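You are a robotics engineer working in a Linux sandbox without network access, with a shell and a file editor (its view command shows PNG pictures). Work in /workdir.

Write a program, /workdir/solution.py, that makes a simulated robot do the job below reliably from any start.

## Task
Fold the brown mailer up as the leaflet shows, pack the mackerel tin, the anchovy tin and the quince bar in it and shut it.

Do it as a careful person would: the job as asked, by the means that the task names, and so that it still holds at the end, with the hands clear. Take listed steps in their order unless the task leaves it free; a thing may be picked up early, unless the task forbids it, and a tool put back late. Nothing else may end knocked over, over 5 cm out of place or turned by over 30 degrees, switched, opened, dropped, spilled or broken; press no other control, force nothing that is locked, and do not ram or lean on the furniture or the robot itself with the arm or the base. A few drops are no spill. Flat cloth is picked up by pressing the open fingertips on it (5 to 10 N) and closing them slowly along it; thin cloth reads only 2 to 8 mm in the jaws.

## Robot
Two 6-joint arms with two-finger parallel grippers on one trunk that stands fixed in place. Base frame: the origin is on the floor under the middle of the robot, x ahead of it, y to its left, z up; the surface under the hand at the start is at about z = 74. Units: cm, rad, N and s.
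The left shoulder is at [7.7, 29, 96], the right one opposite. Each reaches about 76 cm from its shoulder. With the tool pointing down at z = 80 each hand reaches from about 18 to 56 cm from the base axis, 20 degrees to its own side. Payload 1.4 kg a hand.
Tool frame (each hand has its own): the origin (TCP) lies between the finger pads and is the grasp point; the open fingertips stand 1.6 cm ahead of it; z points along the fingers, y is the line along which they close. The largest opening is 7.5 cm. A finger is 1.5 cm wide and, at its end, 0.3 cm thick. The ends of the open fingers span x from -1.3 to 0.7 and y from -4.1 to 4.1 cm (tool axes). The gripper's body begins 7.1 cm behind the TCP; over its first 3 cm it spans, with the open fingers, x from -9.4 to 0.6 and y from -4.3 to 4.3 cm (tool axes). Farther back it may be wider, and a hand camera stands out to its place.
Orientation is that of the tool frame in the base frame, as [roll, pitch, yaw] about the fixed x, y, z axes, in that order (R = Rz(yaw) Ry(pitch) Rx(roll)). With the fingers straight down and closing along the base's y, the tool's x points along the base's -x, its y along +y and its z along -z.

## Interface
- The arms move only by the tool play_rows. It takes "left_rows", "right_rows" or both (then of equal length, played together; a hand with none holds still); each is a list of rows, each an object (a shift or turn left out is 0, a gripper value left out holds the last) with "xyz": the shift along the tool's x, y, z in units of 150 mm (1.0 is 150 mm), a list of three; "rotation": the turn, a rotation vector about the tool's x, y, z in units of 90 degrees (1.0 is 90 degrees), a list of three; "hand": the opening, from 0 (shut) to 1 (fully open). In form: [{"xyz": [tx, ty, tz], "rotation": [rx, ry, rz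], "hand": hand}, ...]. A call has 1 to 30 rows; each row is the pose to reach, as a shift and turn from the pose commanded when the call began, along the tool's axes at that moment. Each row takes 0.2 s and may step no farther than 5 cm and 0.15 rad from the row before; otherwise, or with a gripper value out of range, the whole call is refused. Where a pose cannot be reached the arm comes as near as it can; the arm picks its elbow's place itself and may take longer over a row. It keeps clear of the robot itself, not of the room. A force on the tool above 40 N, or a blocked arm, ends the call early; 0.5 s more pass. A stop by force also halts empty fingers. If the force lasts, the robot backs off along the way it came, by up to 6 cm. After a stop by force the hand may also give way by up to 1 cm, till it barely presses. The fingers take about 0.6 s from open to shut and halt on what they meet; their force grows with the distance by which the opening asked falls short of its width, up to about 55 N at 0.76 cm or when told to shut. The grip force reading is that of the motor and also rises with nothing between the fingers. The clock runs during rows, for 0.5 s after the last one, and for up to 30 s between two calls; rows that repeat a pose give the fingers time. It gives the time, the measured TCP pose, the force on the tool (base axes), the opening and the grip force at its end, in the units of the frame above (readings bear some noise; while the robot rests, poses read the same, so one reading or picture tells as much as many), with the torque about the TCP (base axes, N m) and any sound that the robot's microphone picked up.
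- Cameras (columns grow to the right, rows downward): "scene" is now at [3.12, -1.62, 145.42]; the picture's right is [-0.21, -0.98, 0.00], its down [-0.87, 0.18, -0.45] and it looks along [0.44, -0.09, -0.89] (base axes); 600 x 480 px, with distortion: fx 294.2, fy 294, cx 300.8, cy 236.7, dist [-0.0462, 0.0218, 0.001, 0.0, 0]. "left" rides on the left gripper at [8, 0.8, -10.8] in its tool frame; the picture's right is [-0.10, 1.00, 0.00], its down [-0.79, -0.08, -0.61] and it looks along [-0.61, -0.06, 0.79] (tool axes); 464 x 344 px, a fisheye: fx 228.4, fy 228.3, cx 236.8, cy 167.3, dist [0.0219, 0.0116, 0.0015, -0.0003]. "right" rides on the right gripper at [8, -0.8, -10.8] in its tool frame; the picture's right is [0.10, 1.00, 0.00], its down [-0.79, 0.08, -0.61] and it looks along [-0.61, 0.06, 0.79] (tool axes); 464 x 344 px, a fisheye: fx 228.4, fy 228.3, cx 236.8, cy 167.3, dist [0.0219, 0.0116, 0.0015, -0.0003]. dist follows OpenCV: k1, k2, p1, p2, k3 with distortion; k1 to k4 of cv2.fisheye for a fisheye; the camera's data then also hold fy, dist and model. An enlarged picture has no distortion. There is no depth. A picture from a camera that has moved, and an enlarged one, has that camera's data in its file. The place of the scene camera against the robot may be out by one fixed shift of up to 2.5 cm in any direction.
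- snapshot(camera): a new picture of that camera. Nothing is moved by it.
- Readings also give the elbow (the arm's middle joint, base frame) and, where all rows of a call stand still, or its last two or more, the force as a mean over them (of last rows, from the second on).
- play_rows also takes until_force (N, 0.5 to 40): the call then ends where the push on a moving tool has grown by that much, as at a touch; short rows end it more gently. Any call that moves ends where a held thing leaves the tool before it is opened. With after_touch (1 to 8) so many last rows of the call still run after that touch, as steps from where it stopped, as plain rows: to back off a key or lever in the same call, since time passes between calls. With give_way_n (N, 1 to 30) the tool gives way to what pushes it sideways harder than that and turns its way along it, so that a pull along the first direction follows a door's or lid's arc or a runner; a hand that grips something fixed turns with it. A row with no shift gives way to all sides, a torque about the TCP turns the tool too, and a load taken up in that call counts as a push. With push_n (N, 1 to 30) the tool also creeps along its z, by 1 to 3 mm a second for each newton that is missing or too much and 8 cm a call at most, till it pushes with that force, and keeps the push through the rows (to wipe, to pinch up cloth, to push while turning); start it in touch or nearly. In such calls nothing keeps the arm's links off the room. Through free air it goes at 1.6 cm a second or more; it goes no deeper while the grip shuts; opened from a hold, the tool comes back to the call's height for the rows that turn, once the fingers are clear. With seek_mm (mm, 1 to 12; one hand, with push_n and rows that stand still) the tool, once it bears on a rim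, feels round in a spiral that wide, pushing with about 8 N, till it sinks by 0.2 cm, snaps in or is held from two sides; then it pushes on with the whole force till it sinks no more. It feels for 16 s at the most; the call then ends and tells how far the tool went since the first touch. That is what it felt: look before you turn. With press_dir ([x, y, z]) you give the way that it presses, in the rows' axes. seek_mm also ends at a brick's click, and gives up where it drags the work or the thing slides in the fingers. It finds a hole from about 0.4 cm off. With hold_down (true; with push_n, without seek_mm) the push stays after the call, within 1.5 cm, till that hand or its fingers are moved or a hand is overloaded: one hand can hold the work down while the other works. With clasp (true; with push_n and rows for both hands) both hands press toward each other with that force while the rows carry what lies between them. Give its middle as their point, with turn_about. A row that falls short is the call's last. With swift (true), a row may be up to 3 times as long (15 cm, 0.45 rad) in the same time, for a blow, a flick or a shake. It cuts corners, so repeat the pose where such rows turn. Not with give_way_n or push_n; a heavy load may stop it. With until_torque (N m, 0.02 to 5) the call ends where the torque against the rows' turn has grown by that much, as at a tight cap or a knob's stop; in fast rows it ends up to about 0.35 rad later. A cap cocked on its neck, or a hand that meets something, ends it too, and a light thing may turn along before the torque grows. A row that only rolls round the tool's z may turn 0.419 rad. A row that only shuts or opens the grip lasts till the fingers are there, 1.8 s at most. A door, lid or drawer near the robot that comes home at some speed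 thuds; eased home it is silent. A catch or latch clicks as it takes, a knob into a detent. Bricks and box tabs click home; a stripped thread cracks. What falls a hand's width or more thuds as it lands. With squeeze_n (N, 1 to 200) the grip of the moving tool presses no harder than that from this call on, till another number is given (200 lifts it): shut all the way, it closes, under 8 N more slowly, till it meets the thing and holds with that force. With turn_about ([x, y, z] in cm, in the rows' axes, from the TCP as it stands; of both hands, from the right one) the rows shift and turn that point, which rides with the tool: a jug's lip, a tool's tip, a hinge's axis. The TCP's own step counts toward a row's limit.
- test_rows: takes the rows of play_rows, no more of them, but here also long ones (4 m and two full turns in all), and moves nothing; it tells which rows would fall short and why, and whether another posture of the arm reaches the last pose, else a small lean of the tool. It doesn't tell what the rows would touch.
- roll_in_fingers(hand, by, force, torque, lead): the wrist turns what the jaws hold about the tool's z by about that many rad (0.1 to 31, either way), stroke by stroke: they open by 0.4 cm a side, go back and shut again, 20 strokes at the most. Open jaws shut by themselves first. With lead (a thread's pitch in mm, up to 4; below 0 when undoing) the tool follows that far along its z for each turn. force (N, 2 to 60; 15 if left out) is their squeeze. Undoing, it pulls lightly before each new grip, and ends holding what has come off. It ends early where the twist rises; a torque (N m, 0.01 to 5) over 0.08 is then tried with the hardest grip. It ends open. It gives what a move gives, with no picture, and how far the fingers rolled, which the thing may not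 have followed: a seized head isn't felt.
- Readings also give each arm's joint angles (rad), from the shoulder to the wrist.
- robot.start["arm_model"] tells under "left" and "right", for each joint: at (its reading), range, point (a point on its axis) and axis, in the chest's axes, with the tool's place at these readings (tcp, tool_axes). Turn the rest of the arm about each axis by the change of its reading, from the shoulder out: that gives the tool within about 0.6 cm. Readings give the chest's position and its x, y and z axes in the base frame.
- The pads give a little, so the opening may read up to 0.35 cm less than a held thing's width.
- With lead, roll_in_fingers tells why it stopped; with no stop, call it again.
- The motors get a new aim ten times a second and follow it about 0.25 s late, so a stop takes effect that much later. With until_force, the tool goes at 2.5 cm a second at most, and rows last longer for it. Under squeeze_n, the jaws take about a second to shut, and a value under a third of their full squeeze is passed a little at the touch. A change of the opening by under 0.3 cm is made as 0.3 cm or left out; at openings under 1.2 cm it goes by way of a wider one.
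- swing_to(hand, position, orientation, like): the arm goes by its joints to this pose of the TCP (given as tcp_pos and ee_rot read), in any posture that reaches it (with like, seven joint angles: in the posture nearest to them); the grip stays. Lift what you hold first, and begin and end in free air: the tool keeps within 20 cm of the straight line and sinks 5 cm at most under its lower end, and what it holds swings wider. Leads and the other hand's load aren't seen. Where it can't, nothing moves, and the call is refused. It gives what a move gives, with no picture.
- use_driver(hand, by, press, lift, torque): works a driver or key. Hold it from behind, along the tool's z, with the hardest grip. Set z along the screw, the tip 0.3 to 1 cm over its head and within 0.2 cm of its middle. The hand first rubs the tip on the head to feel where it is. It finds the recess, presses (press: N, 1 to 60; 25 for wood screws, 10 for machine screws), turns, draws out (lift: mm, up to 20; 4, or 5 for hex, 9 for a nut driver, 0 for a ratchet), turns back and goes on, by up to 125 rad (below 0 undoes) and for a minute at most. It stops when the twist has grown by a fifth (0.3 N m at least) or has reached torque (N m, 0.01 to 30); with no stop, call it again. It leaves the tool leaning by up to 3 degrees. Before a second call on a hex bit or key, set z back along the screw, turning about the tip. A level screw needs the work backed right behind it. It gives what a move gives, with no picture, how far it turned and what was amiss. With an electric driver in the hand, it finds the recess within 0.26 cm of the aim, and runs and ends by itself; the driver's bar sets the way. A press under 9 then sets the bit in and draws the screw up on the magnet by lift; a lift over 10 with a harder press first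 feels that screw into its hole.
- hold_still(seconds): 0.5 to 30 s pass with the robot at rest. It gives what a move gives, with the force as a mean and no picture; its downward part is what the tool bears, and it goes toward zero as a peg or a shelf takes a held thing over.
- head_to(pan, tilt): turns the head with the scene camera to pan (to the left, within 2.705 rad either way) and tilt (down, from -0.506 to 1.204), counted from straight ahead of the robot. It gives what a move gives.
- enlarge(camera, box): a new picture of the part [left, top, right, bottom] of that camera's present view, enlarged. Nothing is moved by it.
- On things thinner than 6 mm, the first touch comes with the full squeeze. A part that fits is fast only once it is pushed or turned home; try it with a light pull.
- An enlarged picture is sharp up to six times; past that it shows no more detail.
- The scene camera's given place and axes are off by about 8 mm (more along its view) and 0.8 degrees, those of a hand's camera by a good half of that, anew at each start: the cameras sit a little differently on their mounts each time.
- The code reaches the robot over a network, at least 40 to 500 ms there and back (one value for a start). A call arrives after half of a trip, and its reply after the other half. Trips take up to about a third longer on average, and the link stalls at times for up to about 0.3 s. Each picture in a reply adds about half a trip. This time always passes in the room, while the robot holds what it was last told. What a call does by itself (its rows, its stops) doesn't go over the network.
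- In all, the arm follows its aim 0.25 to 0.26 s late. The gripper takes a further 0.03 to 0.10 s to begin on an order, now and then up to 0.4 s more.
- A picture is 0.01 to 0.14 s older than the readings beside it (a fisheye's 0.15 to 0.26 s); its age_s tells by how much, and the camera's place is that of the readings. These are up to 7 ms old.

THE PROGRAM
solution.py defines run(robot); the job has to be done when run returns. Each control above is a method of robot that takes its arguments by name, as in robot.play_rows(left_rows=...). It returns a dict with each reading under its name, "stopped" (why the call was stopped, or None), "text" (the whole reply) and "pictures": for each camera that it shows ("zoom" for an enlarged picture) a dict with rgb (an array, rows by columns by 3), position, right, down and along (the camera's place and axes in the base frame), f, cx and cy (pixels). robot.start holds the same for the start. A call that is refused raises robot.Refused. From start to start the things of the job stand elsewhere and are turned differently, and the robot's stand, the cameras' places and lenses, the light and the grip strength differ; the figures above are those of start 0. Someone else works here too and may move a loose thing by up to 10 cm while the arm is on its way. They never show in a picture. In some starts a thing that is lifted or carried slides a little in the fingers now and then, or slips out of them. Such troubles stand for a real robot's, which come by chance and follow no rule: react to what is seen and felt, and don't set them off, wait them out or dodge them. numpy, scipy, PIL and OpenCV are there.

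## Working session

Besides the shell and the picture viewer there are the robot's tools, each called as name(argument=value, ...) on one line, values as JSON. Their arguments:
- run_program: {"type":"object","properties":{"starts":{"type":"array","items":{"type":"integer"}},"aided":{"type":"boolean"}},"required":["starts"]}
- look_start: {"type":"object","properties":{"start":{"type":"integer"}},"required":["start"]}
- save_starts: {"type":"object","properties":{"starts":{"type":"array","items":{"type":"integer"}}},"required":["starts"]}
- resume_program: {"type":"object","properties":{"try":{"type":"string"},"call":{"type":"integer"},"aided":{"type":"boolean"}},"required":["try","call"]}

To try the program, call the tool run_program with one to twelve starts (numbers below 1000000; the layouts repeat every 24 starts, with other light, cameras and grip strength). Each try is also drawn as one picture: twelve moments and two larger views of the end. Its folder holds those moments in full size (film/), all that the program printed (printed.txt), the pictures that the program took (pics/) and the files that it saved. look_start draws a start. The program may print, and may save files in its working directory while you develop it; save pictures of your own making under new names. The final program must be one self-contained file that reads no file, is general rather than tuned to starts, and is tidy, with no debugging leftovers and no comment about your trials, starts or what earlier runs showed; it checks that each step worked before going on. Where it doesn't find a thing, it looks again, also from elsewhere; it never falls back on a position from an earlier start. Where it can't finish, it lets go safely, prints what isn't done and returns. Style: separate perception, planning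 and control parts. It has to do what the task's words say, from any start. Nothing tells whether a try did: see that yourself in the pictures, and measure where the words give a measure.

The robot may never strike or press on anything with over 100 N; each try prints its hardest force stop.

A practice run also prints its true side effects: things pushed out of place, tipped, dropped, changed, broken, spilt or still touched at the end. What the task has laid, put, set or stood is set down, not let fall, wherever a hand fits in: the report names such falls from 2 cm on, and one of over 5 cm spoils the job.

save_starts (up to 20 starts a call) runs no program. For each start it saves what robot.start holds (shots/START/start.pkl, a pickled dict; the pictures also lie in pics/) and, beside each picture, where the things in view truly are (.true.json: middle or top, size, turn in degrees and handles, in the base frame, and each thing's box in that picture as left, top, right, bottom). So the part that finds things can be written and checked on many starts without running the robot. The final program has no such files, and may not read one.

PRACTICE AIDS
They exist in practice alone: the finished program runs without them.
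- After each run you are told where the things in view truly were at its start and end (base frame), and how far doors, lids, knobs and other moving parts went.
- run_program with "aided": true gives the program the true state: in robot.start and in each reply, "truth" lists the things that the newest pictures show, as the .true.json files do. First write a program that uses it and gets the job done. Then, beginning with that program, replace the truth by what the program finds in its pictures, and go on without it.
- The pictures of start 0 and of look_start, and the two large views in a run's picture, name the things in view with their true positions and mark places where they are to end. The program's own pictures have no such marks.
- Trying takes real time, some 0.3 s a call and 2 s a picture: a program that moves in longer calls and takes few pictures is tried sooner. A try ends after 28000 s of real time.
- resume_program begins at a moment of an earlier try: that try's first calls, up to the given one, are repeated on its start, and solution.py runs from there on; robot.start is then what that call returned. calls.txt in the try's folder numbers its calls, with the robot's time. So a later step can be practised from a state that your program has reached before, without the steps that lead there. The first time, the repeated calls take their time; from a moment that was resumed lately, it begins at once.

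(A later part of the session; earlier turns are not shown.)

```bash
cd /workdir; ls; ls dev; cat dev/kin.py dev/mot.py dev/util.py dev/e2.py
```

```text
__pycache__
dev
pics
runs
shots
solution.py
start0
tmp
b.sh
e1.py
e2.py
e3.py
e4.py
e5.py
kin.py
mont.py
mot.py
util.py
import math
import numpy as np
from scipy.spatial.transform import Rotation as Rot

SIDE = {'left': 1.0, 'right': -1.0}
Q_LO = np.array([-2.583, -1.535, 0.035, -1.535, 0.035, -2.059])
Q_HI = np.array([3.019, 2.059, 3.054, 1.535, 3.106, 2.059])
UPPER, FORE, FORE_BEND, WRIST, HAND, CRANK = 26.4, 25.22, 0.240, 7.39, 16.63, 4.42

def unit(v):
    v = np.asarray(v, float)
    return v / np.linalg.norm(v)

def rot(axis, angle):
    return Rot.from_rotvec(unit(axis) * angle).as_matrix()

def ik(hand, p, R):
    """Joint angles (elbow up) for a tool pose, or None when out of reach."""
    s = SIDE[hand]
    w = np.asarray(p) - HAND * R[:, 2] - CRANK * R[:, 0] - (6.0, 30.0 * s, 96.0)
    head = math.atan2(w[1], w[0])
    er = np.array([math.cos(head), math.sin(head), 0.0]); en = np.array([-er[1], er[0], 0.0])
    z = R[:, 2]
    pitch = math.atan2(z @ er, z[2]) % (2 * math.pi)
    side = math.asin(max(-1, min(1, z @ en)))
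    link = er * math.sin(pitch) + np.array([0, 0, math.cos(pitch)])
    r = math.hypot(w[0], w[1]) - 2.0 - WRIST * math.sin(pitch)
    h = w[2] - WRIST * math.cos(pitch)
    d = math.hypot(r, h)
    c = (d * d - UPPER ** 2 - FORE ** 2) / (2 * UPPER * FORE)
    if abs(c) > 1:
        return None
    bend = math.acos(c)
    q2 = math.atan2(r, h) - math.atan2(FORE * math.sin(bend), UPPER + FORE * c)
    q4 = bend + FORE_BEND
    x0 = np.cross(en, link)
    y0 = np.cross(z, x0)
    roll = math.atan2(R[:, 0] @ y0, R[:, 0] @ x0)
    return np.array([-s * head, q2, q4, pitch - q2 - q4, math.pi / 2 + s * side, -s * roll])

def margin(hand, p, R):
    q = ik(hand, p, R)
    if q is None: return -1.0
    return float(min((q - Q_LO).min(), (Q_HI - q).min(), q[2] - FORE_BEND - 0.1))

def arm_points(hand, p, R):
    q = ik(hand, p, R); s = SIDE[hand]
    er = np.array([math.cos(-s * q[0]), math.sin(-s * q[0]), 0]); ez = np.array([0, 0, 1.0])
    sh = np.array([6, 30 * s, 96.0]) + 2 * er
    el = sh + UPPER * (er * math.sin(q[1]) + ez * math.cos(q[1]))
    a = q[1] + q[2] - FORE_BEND
    wr = el + FORE * (er * math.sin(a) + ez * math.cos(a))
    return sh, el, wr, np.asarray(p) - HAND * R[:, 2] - CRANK * R[:, 0]

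def frame(z, x):
    z = unit(z); x = np.asarray(x, float); x = unit(x - (x @ z) * z)
    return np.column_stack([x, np.cross(z, x), z])

def arm_spheres(hand, p, R, opening):
    """Centres and radii of spheres that cover a hand, its wrist and its forearm."""
    q = ik(hand, p, R); s = SIDE[hand]
    _, _, wr, W = arm_points(hand, p, R)
    er = np.array([math.cos(-s * q[0]), math.sin(-s * q[0]), 0]); en = np.array([-er[1], er[0], 0])
    link = unit(W - wr); out = np.cross(link, en)
    fore = er * math.sin(q[1] + q[2]) + np.array([0, 0, math.cos(q[1] + q[2])])
    T = lambda *v: p + R @ np.array(v, float)
    o = 3.75 * opening; C = []
    for k in (1, -1):
        C += [(T(0, k * (o + .1), 1.3), T(0, k * (o + .9), -5), .4), (T(0, k * (o + .1), 1.3), T(-6, k * (o + 1), -5), .3),
              (T(-.5, k * (o + 1.1), -6), T(-8.3, k * (o + 1.1), -6), .8)]
    C += [(T(x, -3.2, -8.1), T(x, 3.2, -8.1), .9) for x in (-.6, -4.4, -8.2)]
    C += [(T(-4.4, 0, -10), T(-4.4, 0, -18), 2.5), (T(8, 0, -10.8), T(4, 0, -11.3), 1.2),
          (W + .9 * out + 1.3 * link, W + 6.9 * out + 1.3 * link, 3.3), (wr, wr + .1 * en, 4.9),
          (wr + 2.9 * out, W + 4.1 * out, 3.0), (wr - 3 * fore, wr - 22 * fore, 3.5)]
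    t = np.linspace(0, 1, 6)[:, None]
    return np.vstack([a + (b - a) * t for a, b, _ in C]), np.repeat([c[2] for c in C], 6)

def arm_gap(left, right):
    (a, ra), (b, rb) = left, right
    return float((np.linalg.norm(a[:, None] - b, axis=2) - ra[:, None] - rb).min())

def plate_gap(sph):
    b, r = sph
    return float((np.hypot(np.maximum(b[:, 0] - 20.8, 0), b[:, 2] - 87.0) - r).min())

def chain(hand, q):
    """Joint axes, points on them, and the tool pose at joint angles q."""
    s = SIDE[hand]; ez = np.array([0, 0, 1.0])
    er = np.array([math.cos(-s * q[0]), math.sin(-s * q[0]), 0]); en = np.array([-er[1], er[0], 0])
    way = lambda a: er * math.sin(a) + ez * math.cos(a)
    foot = np.array([6, 30 * s, 96.0]); sh = foot + 2 * er
    el = sh + UPPER * way(q[1]); wr = el + FORE * way(q[1] + q[2] - FORE_BEND)
    link = way(q[1] + q[2] + q[3]); W = wr + WRIST * link
    side = s * (q[4] - math.pi / 2); z = link * math.cos(side) + en * math.sin(side)
    x0 = np.cross(en, link); x = x0 * math.cos(-s * q[5]) + np.cross(z, x0) * math.sin(-s * q[5])
    R = np.column_stack([x, np.cross(z, x), z])
    return np.array([-s * ez, en, en, en, -s * x0, -s * z]), np.array([foot, sh, el, wr, W, W]), W + HAND * z + CRANK * x, R

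def fk(hand, q):
    return chain(hand, q)[2:]

def lever(hand, q, point):
    """Rows: how far (cm) a point on the tool moves per radian of each joint."""
    axes, pts, _, _ = chain(hand, q)
    return np.cross(axes, point - pts)
TIP = np.array([0.0, 0.0, 1.6])
KP = np.array([80, 80, 80, 10, 10, 10.0])
FRICTION = np.array([.5, 1.0, 1.0, .09, .09, .09])
class Aim:
    """A point of the tool (off) at a place, with an orientation, pushing with force F."""
    def __init__(s, pt, R, F=(0, 0, 0), g=None, off=TIP):
        s.pt, s.R, s.F, s.g, s.off = np.array(pt, float), R, np.array(F, float), g, np.array(off, float)
    @property
    def p(s): return s.pt - s.R @ s.off
    def but(s, **k):
        d = dict(pt=s.pt, R=s.R, F=s.F, g=None, off=s.off); d.update(k); return Aim(**d)
    def toward(s, o, t):
        a = s.p + s.R @ o.off
        R = s.R @ Rot.from_rotvec(t * Rot.from_matrix(s.R.T @ o.R).as_rotvec()).as_matrix()
        return Aim(a + t * (o.pt - a), R, s.F + t * (o.F - s.F), o.g, o.off)
    def command(s, h):
        q = ik(h, s.p, s.R)
        if q is None or not s.F.any(): return s.p, s.R
        return fk(h, q + lever(h, q, s.pt) @ s.F / 100 / KP)
def turn_between(A, B): return np.linalg.norm(Rot.from_matrix(A.T @ B).as_rotvec())
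class Arms:
    def __init__(self, robot):
        self.robot = robot; self.r = robot.start; self.n = 0; self.log = []
        self.cmd = {h: self.meas(h) for h in SIDE}
        self.aim = {h: Aim(self.tip(h), self.meas(h)[1]) for h in SIDE}
        self.T = {}; self.keep(self.r)
    def keep(self, r):
        if 'left_tcp_pos' in r: self.r = r
        for t in r.get('truth') or []: self.T[t['name'].replace('brown mailer ', '')] = t
        return r
    def call(self, name, **k):
        self.n += 1
        r = self.keep(getattr(self.robot, name)(**k))
        for l in r['text'].split('\n'):
            if not l.startswith(('left_', 'right_', 'chest', 'head', 'clock', 'taken', 'stopped in', 'stops so')) and 'joints allow' not in l and 'times; it' not in l: print('  #', self.n, l[:170])
        return r
    def meas(self, h):
        return np.array(self.r[h + '_tcp_pos'], float), Rot.from_euler('xyz', self.r[h + '_ee_rot']).as_matrix()
    def tip(self, h, off=TIP):
        p, R = self.meas(h); return p + R @ off
    def push(self, h):
        q = ik(h, *self.meas(h)); qc = ik(h, *self.cmd[h])
        if q is None or qc is None: return np.zeros(3)
        J = lever(h, q, self.tip(h, self.aim[h].off)) / 100
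        return np.linalg.lstsq(J / FRICTION[:, None], KP * (qc - q) / FRICTION, rcond=None)[0]
    def swing(self, h, a):
        q = ik(h, a.p, a.R); k = {}
        if q is not None: k['like'] = [float(v) for v in np.insert(q, 2, 0.0)]
        r = self.call('swing_to', hand=h, position=[float(v) for v in a.p], orientation=[float(v) for v in Rot.from_matrix(a.R).as_euler('xyz')], **k)
        self.cmd[h] = (a.p, a.R); self.aim[h] = a
        if r['stopped']: raise RuntimeError('swing')
        return r
    def move(self, step=2.0, turn=0.12, hold=0, **kw):
        paths = {h: kw.pop(h) for h in SIDE if h in kw}
        paths = {h: v if isinstance(v, list) else [v] for h, v in paths.items()}
        n = max(len(v) for v in paths.values())
        rows = {h: [] for h in paths}; cur = {h: self.aim[h] for h in paths}
        for i in range(n):
            tg = {h: v[min(i, len(v) - 1)] for h, v in paths.items()}; m = 1
            for h in paths:
                a, b = cur[h].command(h), tg[h].command(h)
                m = max(m, math.ceil(max(np.linalg.norm(a[0] - b[0]) / step, turn_between(a[1], b[1]) / turn) - 1e-6))
            for h in paths:
                rows[h] += [cur[h].toward(tg[h], j / m) for j in range(1, m + 1)]; cur[h] = tg[h]
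        for h in paths: rows[h] += [rows[h][-1]] * hold
        for a in range(0, len(rows[h]), 30):
            args = {}
            for h in paths:
                p0, R0 = self.cmd[h]; out = []
                for w in rows[h][a:a + 30]:
                    p, R = w.command(h)
                    if margin(h, p, R) < -0.01: print('  !reach', h, p.round(1), None if ik(h, p, R) is None else ik(h, p, R).round(2))
                    row = {'xyz': (R0.T @ (p - p0) / 15).tolist(), 'rotation': (Rot.from_matrix(R0.T @ R).as_rotvec() / (math.pi / 2)).tolist()}
                    if w.g is not None: row['hand'] = float(w.g)
                    out.append(row)
                args[h + '_rows'] = out
            r = self.call('play_rows', **args, **kw)
            for h in paths: self.aim[h] = rows[h][a:a + 30][-1]; self.cmd[h] = self.aim[h].command(h)
            if 'out of reach' in r['text'] or r['stopped']: raise RuntimeError(str(r['stopped']))
        return r
np.set_printoptions(precision=2, suppress=True, linewidth=200)
def proj(p,P):
    d=np.asarray(P)-p['position']; z=d@p['along']
    return np.array([p['f']*(d@p['right'])/z+p['cx'],p['f']*(d@p['down'])/z+p['cy']])
AB={'front wall':'F','back wall':'B','lid':'Ld','tuck flap':'Tk','left front ear':'lfe','left back ear':'lbe','right front ear':'rfe','right back ear':'rbe','left outer wall':'lo','left wall top':'lt','left inner wall':'li','right outer wall':'ro','right wall top':'rt','right inner wall':'ri','left lid wing':'lw','right lid wing':'rw'}
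def vs(v,n=1): return ','.join(f'{x:.{n}f}' for x in v)
def st(A,tag='',hands=('left','right')):
    m=A.T['brown mailer']; B=Box(A)
    s=f"{A.n} {tag} box {vs(m['centre'])} {m['yaw']:.0f} t{m['tilt']} "+' '.join(f"{a}={A.T[n]['now']:.0f}" for n,a in AB.items() if n in A.T and abs(A.T[n]['now'])>0.6)
    for h in hands:
        s+=f" |{h[0]} {vs(B.loc(A.tip(h,A.aim[h].off)))} F {vs(B.R.T@A.push(h))}"
        if .02<A.r[h+'_grip_width']<7.3: s+=f" w{A.r[h+'_grip_width']}"
    print(s)
def lean(tilt,toward,xdir):
    """tool pointing down, its body leaning by tilt deg toward heading 'toward' (deg); camera side at heading xdir"""
    t=np.radians(toward); x=np.radians(xdir)
    return rot([-math.sin(t),math.cos(t),0],np.radians(tilt))@frame([0,0,-1],[math.cos(x),math.sin(x),0])
def zoom(A,P,w=70):
    sc=A.sc; c=proj(sc,P)
    return A.call('enlarge',camera='scene',box=[int(c[0]-w),int(c[1]-w*.8),int(c[0]+w),int(c[1]+w*.8)])
def park(A):
    A.swing('left',Aim([25,45,98],lean(0,0,180))); A.swing('right',Aim([25,-45,98],lean(0,0,180)))
    A.sc=A.call('snapshot',camera='scene')['pictures']['scene']
class Box:
    def __init__(s,A):
        m=A.T['brown mailer']; s.yaw=m['yaw']; s.R=rot([0,0,1],math.radians(s.yaw)); s.c=np.array([*m['centre'][:2],74.0])
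    def P(s,X,Y,Z): return s.c+s.R@np.array([X,Y,Z],float)
    def aim(s,pt,R,F=(0,0,0),**k): return Aim(s.P(*pt),s.R@R,s.R@np.array(F,float),**k)
    def loc(s,p): return s.R.T@(p-s.c)
def gaps(A):
    S={h:arm_spheres(h,*A.cmd[h],A.r[h+'_grip_width']/7.5) for h in SIDE}
    return round(arm_gap(S['left'],S['right']),1),round(plate_gap(S['left']),1),round(plate_gap(S['right']),1)
def RX(d): return rot([1,0,0],math.radians(d))
def RY(d): return rot([0,1,0],math.radians(d))
def RZ(d): return rot([0,0,1],math.radians(d))
def run(robot):
    A=Arms(robot); park(A)
    RL=lean(35,90,100)
    A.swing('left',Aim([39,6,80],RL))
    A.move(left=Aim([39,6,76],RL,g=0),squeeze_n=10)
    A.move(left=Aim([39,6,74.5],RL,[0,0,-5]),step=0.7)
    A.move(left=Aim(A.tip('left'),RL,[0,0,-15]),step=0.7); hold=A.aim['left']
    B=Box(A); R=lean(5,0,-90); N=4
    A.move(right=B.aim((27,0,8),R,g=0),step=4)
    A.call('snapshot',camera='scene')
    f=lambda X,Z,F=(0,0,0),tl=5:B.aim((X,0,Z),lean(tl,0,-90),F)
    A.move(right=[f(25,3),f(24.8,1),f(24.8,0,(0,0,-2))],step=1.5); z0=B.loc(A.tip('right'))[2]
    A.move(right=f(23.8,z0,(-N,0,-2)),step=.7); x0,_,z1=B.loc(A.tip('right'))
    A.move(right=[f(x0-Z*Z/22,z0+Z,(-N,0,1),5+max(0,Z-1)*8) for Z in (.2,.8,1.5,2.2,3,4,5,6)],step=3); st(A,'up',['right'])
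    A.move(right=[f(19,4,(-2,0,0),45)],step=1); st(A,'under',['right'])
    arc=lambda a,r=5:f(10.33+r*math.cos(math.radians(a))+.4*math.sin(math.radians(a)),z0+.5+r*math.sin(math.radians(a)),tl=50)
    for a in (20,30,45,60,90,120):
        A.move(right=[arc(b) for b in range(15,a+1,15)]+[arc(a)],step=1.5); st(A,a,['right'])
        if a==90: zoom(A,B.P(10,0,5))
        A.move(right=[arc(b) for b in range(a,14,-15)]+[f(21,1.2,tl=50)],step=1.5); st(A,'rel',[])
    A.call('hold_still',seconds=20); st(A,'20s',[])
    zoom(A,B.P(10,0,5))
```

View /workdir/start0/pics/000_scene.png

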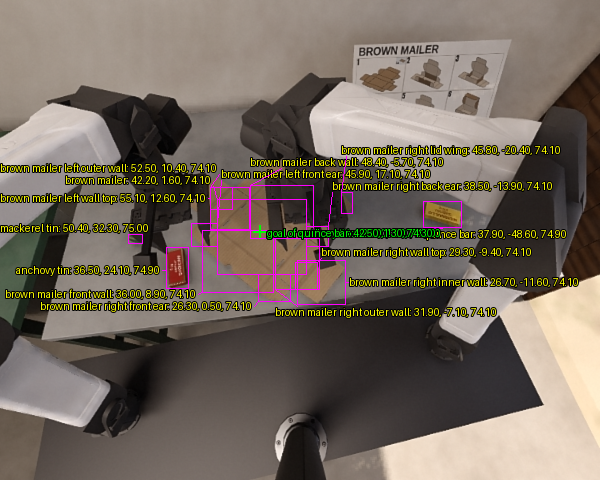

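```bash
cd /workdir; ls tmp pics runs; ls runs/019_start4 runs/019_start4/*; cat runs/019_start4/printed.txt; cat shots/4/*scene*.true.json 2>/dev/null | head -c 6000; ls shots/4
```

```text
pics:

runs:
003_start0
004_start4
005_start4
006_start4
007_start4
008_start4
009_start4
010_start4
011_start4
012_start4
013_start4
014_start4
015_start4
016_start4
017_start4
018_start4
019_start4

tmp:
a.png
fitc.py
geo.py
idk.py
leaf.png
m0.png
m1.png
plate.py
rect.png
rect.py
rect2.py
summ.py
t.py
runs/019_start4/calls.txt
runs/019_start4/film.png
runs/019_start4/printed.txt
runs/019_start4/solution.py

runs/019_start4:
calls.txt
film
film.png
pics
printed.txt
solution.py

runs/019_start4/film:
00_0s.png
01_4s.png
02_11s.png
03_13s.png
04_20s.png
05_27s.png
06_27s.png
07_33s.png
08_40s.png
09_47s.png
10_71s.png
11_71s.png

runs/019_start4/pics:
000_left.json
000_left.png
000_right.json
000_right.png
000_scene.json
000_scene.png
003_scene.json
003_scene.png
010_scene.json
010_scene.png
028_zoom.json
028_zoom.png
035_zoom.json
035_zoom.png
12 up box 40.6,2.0,74.1 -90 t0  |r 20.1,-0.3,7.3 F 0.4,0.3,0.7
13 under box 40.6,2.0,74.1 -90 t0  |r 18.5,0.2,5.0 F -1.7,-0.1,-2.0
14 20 box 40.6,2.0,74.1 -90 t0  |r 15.4,0.3,2.3 F -1.3,0.2,-0.2
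15 rel box 40.6,2.0,74.1 -90 t0 
16 30 box 40.6,2.1,74.1 -90 t0  |r 15.0,0.1,2.5 F 0.1,0.1,0.4
17 rel box 40.6,2.1,74.1 -90 t0 
18 45 box 40.6,2.2,74.1 -90 t0  |r 14.4,0.1,3.4 F 0.5,-0.1,0.5
19 rel box 40.6,2.2,74.1 -90 t0 
20 60 box 40.6,2.3,74.1 -90 t0  |r 13.7,0.1,4.6 F -1.2,0.4,-0.7
21 rel box 40.6,2.3,74.1 -90 t0 
22 90 box 40.6,2.4,74.1 -90 t0  |r 11.3,-0.2,5.1 F -0.6,0.3,-0.5
24 rel box 40.6,2.4,74.1 -90 t0 
25 120 box 40.6,2.4,74.1 -90 t0  |r 8.6,0.1,5.1 F -0.7,0.1,-0.8
26 rel box 40.6,2.4,74.1 -90 t0 
27 20s box 40.6,2.4,74.1 -90 t0 
pics
start.pkl
```

View /workdir/tmp/leaf.png

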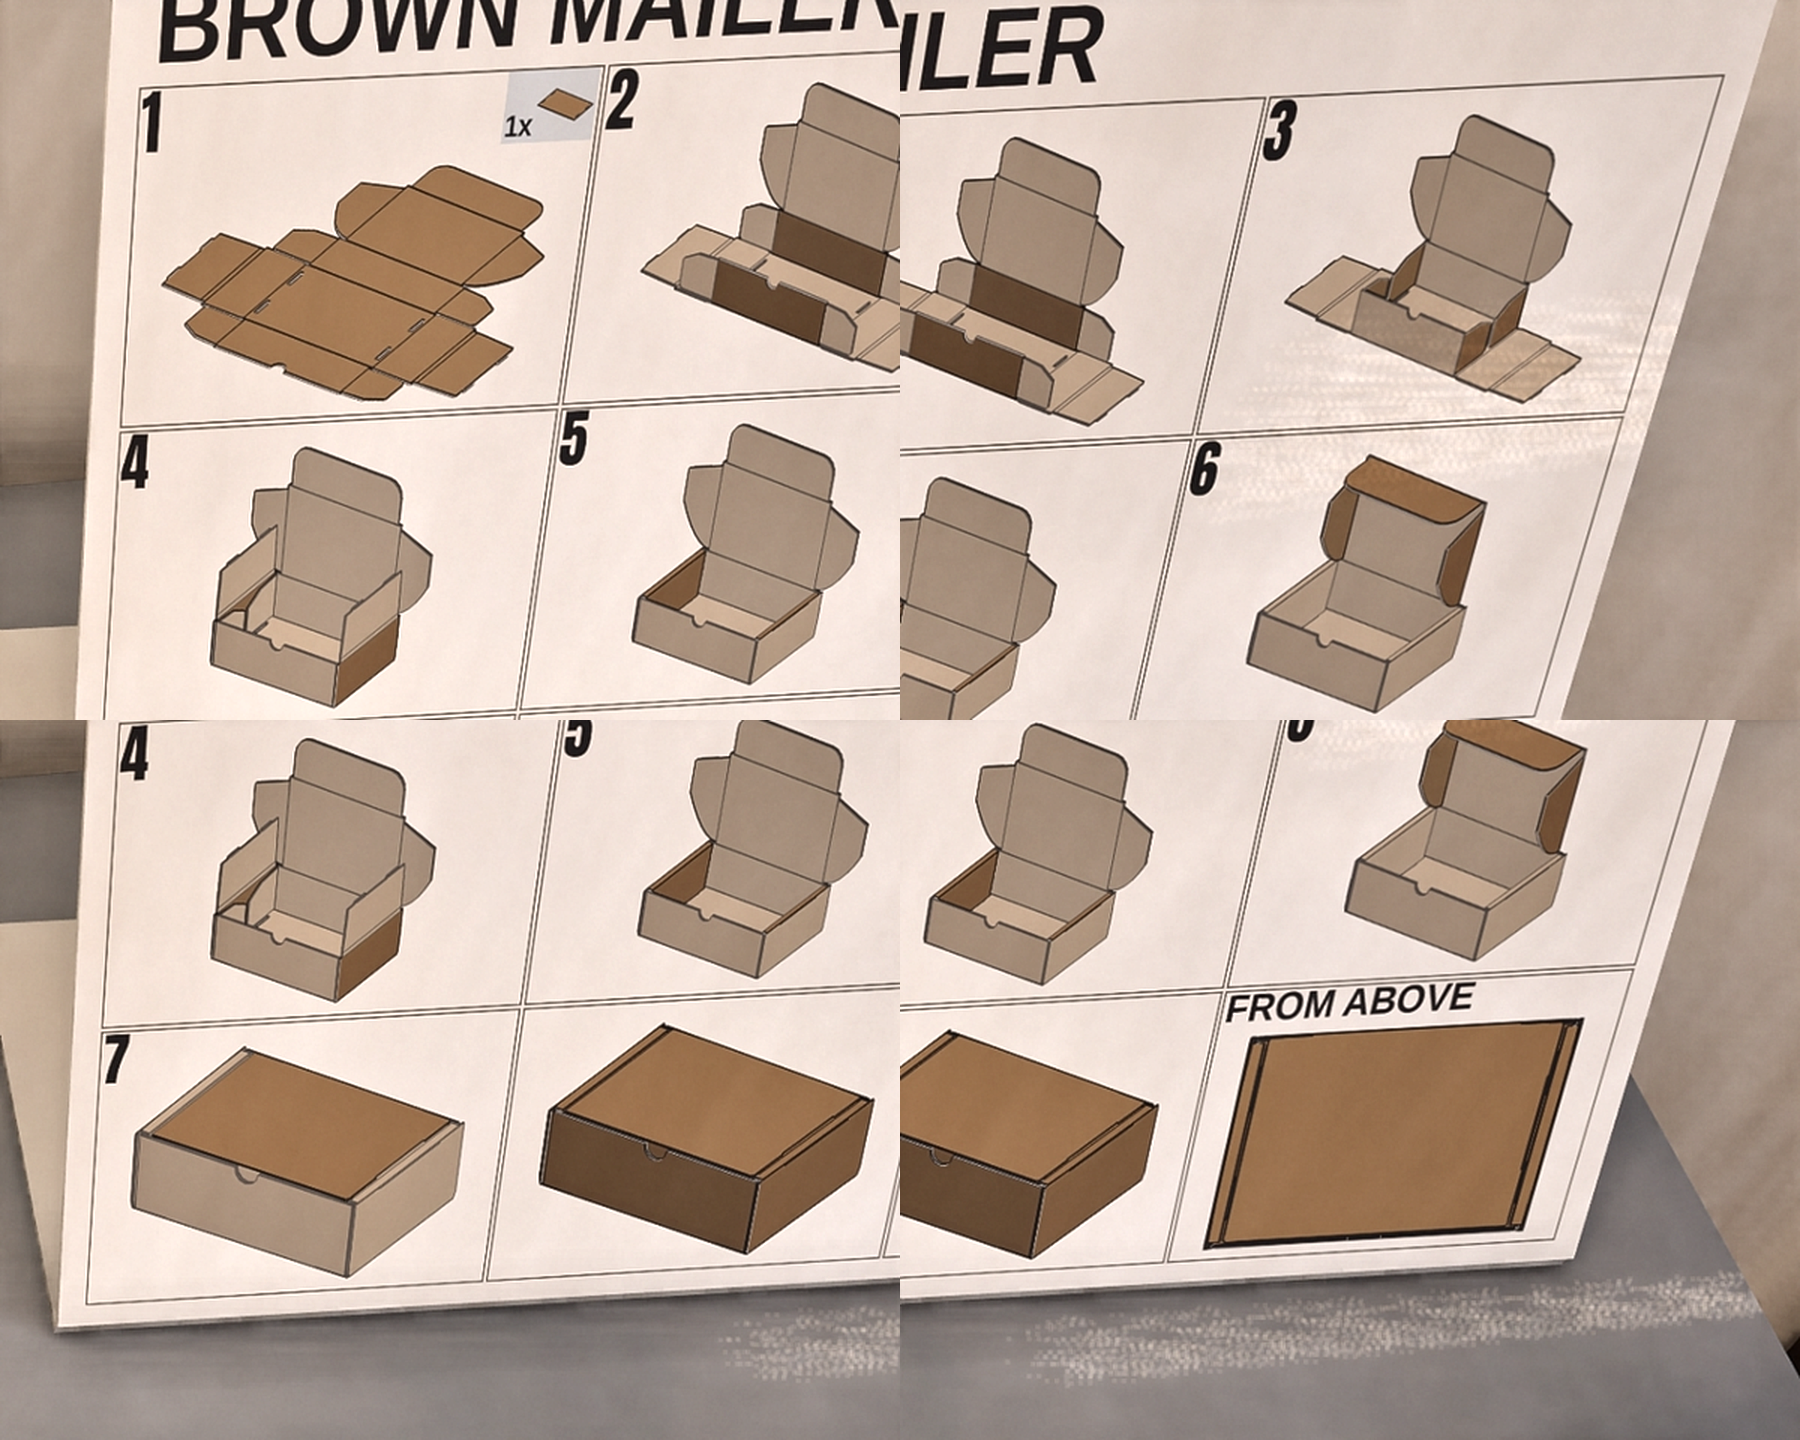

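View /workdir/runs/019_start4/film.png

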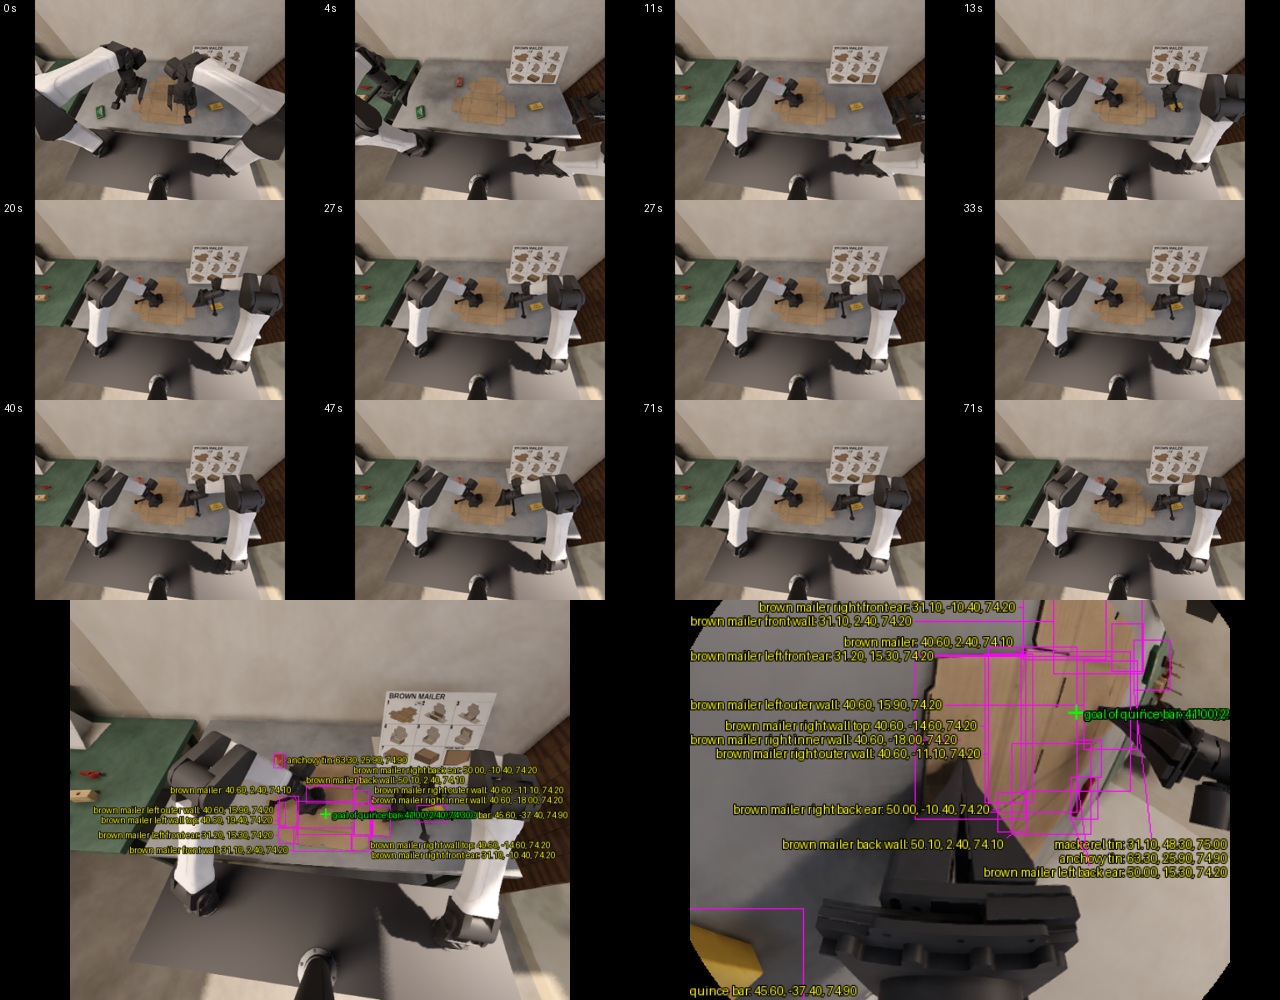

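```bash
cd /workdir; ls shots/4/pics; python3 -c "
import json
d=json.load(open('shots/4/pics/000_scene.true.json'))
d=d if isinstance(d,list) else d.get('things',d)
for t in d: print(json.dumps(t)[:420])
"
```

```text
000_left.json
000_left.png
000_left.true.json
000_right.json
000_right.png
000_right.true.json
000_scene.json
000_scene.png
000_scene.true.json
{"name": "brown mailer", "centre": [41.0, 2.1, 74.1], "size": [20.6, 12.8, 0.3], "yaw": -90.0, "tilt": 0, "foot_top_z": [74.0, 74.3], "box": [273, 237, 342, 280]}
{"name": "mackerel tin", "centre": [31.1, 48.3, 75.0], "size": [10.0, 5.4, 2.0], "yaw": -151.0, "tilt": 0, "foot_top_z": [74.0, 76.0], "box": [145, 252, 168, 286]}
{"name": "brown mailer inside", "top": [41.4, 2.1, 74.3], "size": [16.2, 10.1], "yaw": -90.0}
{"name": "anchovy tin", "centre": [63.3, 25.9, 74.9], "size": [10.0, 4.6, 1.8], "yaw": 11.0, "tilt": 0, "foot_top_z": [74.0, 75.8]}
{"name": "quince bar", "centre": [45.6, -37.4, 74.9], "size": [9.6, 4.4, 1.8], "yaw": 110.0, "tilt": 0, "foot_top_z": [74.0, 75.8], "box": [416, 246, 452, 266]}
{"name": "brown mailer right front ear", "centre": [31.6, -10.7, 74.1], "handles": [[32.0, -13.1, 74.1]], "moves": "turns", "axis": [-1.0, 0.0, 0.0], "pivot": [31.4, -7.9, 74.1], "now": -0.0, "shut_open": [90.0, 0.0], "box": [339, 280, 360, 300]}
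{"name": "brown mailer left front ear", "centre": [31.7, 15.0, 74.1], "handles": [[32.1, 17.3, 74.1]], "moves": "turns", "axis": [1.0, 0.0, 0.0], "pivot": [31.4, 12.1, 74.1], "now": -0.0, "shut_open": [90.0, 0.0], "box": [252, 271, 273, 291]}
{"name": "brown mailer front wall", "centre": [31.5, 2.1, 74.1], "moves": "turns", "axis": [0.0, 1.0, 0.0], "pivot": [34.6, 2.1, 74.1], "now": 0.0, "shut_open": [90.0, 0.0], "box": [270, 272, 340, 300]}
{"name": "brown mailer left outer wall", "centre": [41.1, 15.6, 74.1], "moves": "turns", "axis": [1.0, 0.0, 0.0], "pivot": [41.1, 12.4, 74.1], "now": 0.0, "shut_open": [90.0, 0.0], "box": [253, 234, 279, 272]}
{"name": "brown mailer left wall top", "centre": [41.1, 19.1, 74.1], "moves": "turns", "axis": [1.0, 0.0, 0.0], "pivot": [41.1, 18.7, 74.1], "now": 0.0, "shut_open": [90.0, 0.0], "box": [251, 235, 261, 269]}
{"name": "brown mailer right outer wall", "centre": [41.0, -11.4, 74.1], "moves": "turns", "axis": [-1.0, 0.0, 0.0], "pivot": [41.0, -8.2, 74.1], "now": 0.0, "shut_open": [90.0, 0.0], "box": [341, 249, 361, 281]}
{"name": "brown mailer left inner wall", "centre": [41.1, 22.5, 74.1], "handles": [[41.1, 24.8, 74.1]], "moves": "turns", "axis": [1.0, 0.0, 0.0], "pivot": [41.1, 19.4, 74.1], "now": 0.0, "shut_open": [90.0, 0.0], "box": [232, 234, 258, 269]}
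{"name": "brown mailer right wall top", "centre": [41.0, -14.9, 74.1], "moves": "turns", "axis": [-1.0, 0.0, 0.0], "pivot": [41.0, -14.5, 74.1], "now": 0.0, "shut_open": [90.0, 0.0]}
{"name": "brown mailer right inner wall", "centre": [41.0, -18.3, 74.1], "handles": [[41.0, -20.7, 74.1]], "moves": "turns", "axis": [-1.0, 0.0, 0.0], "pivot": [41.0, -15.2, 74.1], "now": 0.0, "shut_open": [90.0, 0.0], "box": [366, 253, 385, 282]}
{"name": "brown mailer left back ear", "centre": [50.5, 14.9, 74.1], "handles": [[50.1, 17.2, 74.1]], "moves": "turns", "axis": [1.0, 0.0, 0.0], "pivot": [50.7, 12.0, 74.1], "now": 0.0, "shut_open": [90.0, 0.0], "box": [263, 221, 283, 236]}
{"name": "brown mailer right back ear", "centre": [50.4, -10.8, 74.1], "handles": [[50.0, -13.1, 74.1]], "moves": "turns", "axis": [-1.0, 0.0, 0.0], "pivot": [50.6, -7.9, 74.1], "now": 0.0, "shut_open": [90.0, 0.0]}
```

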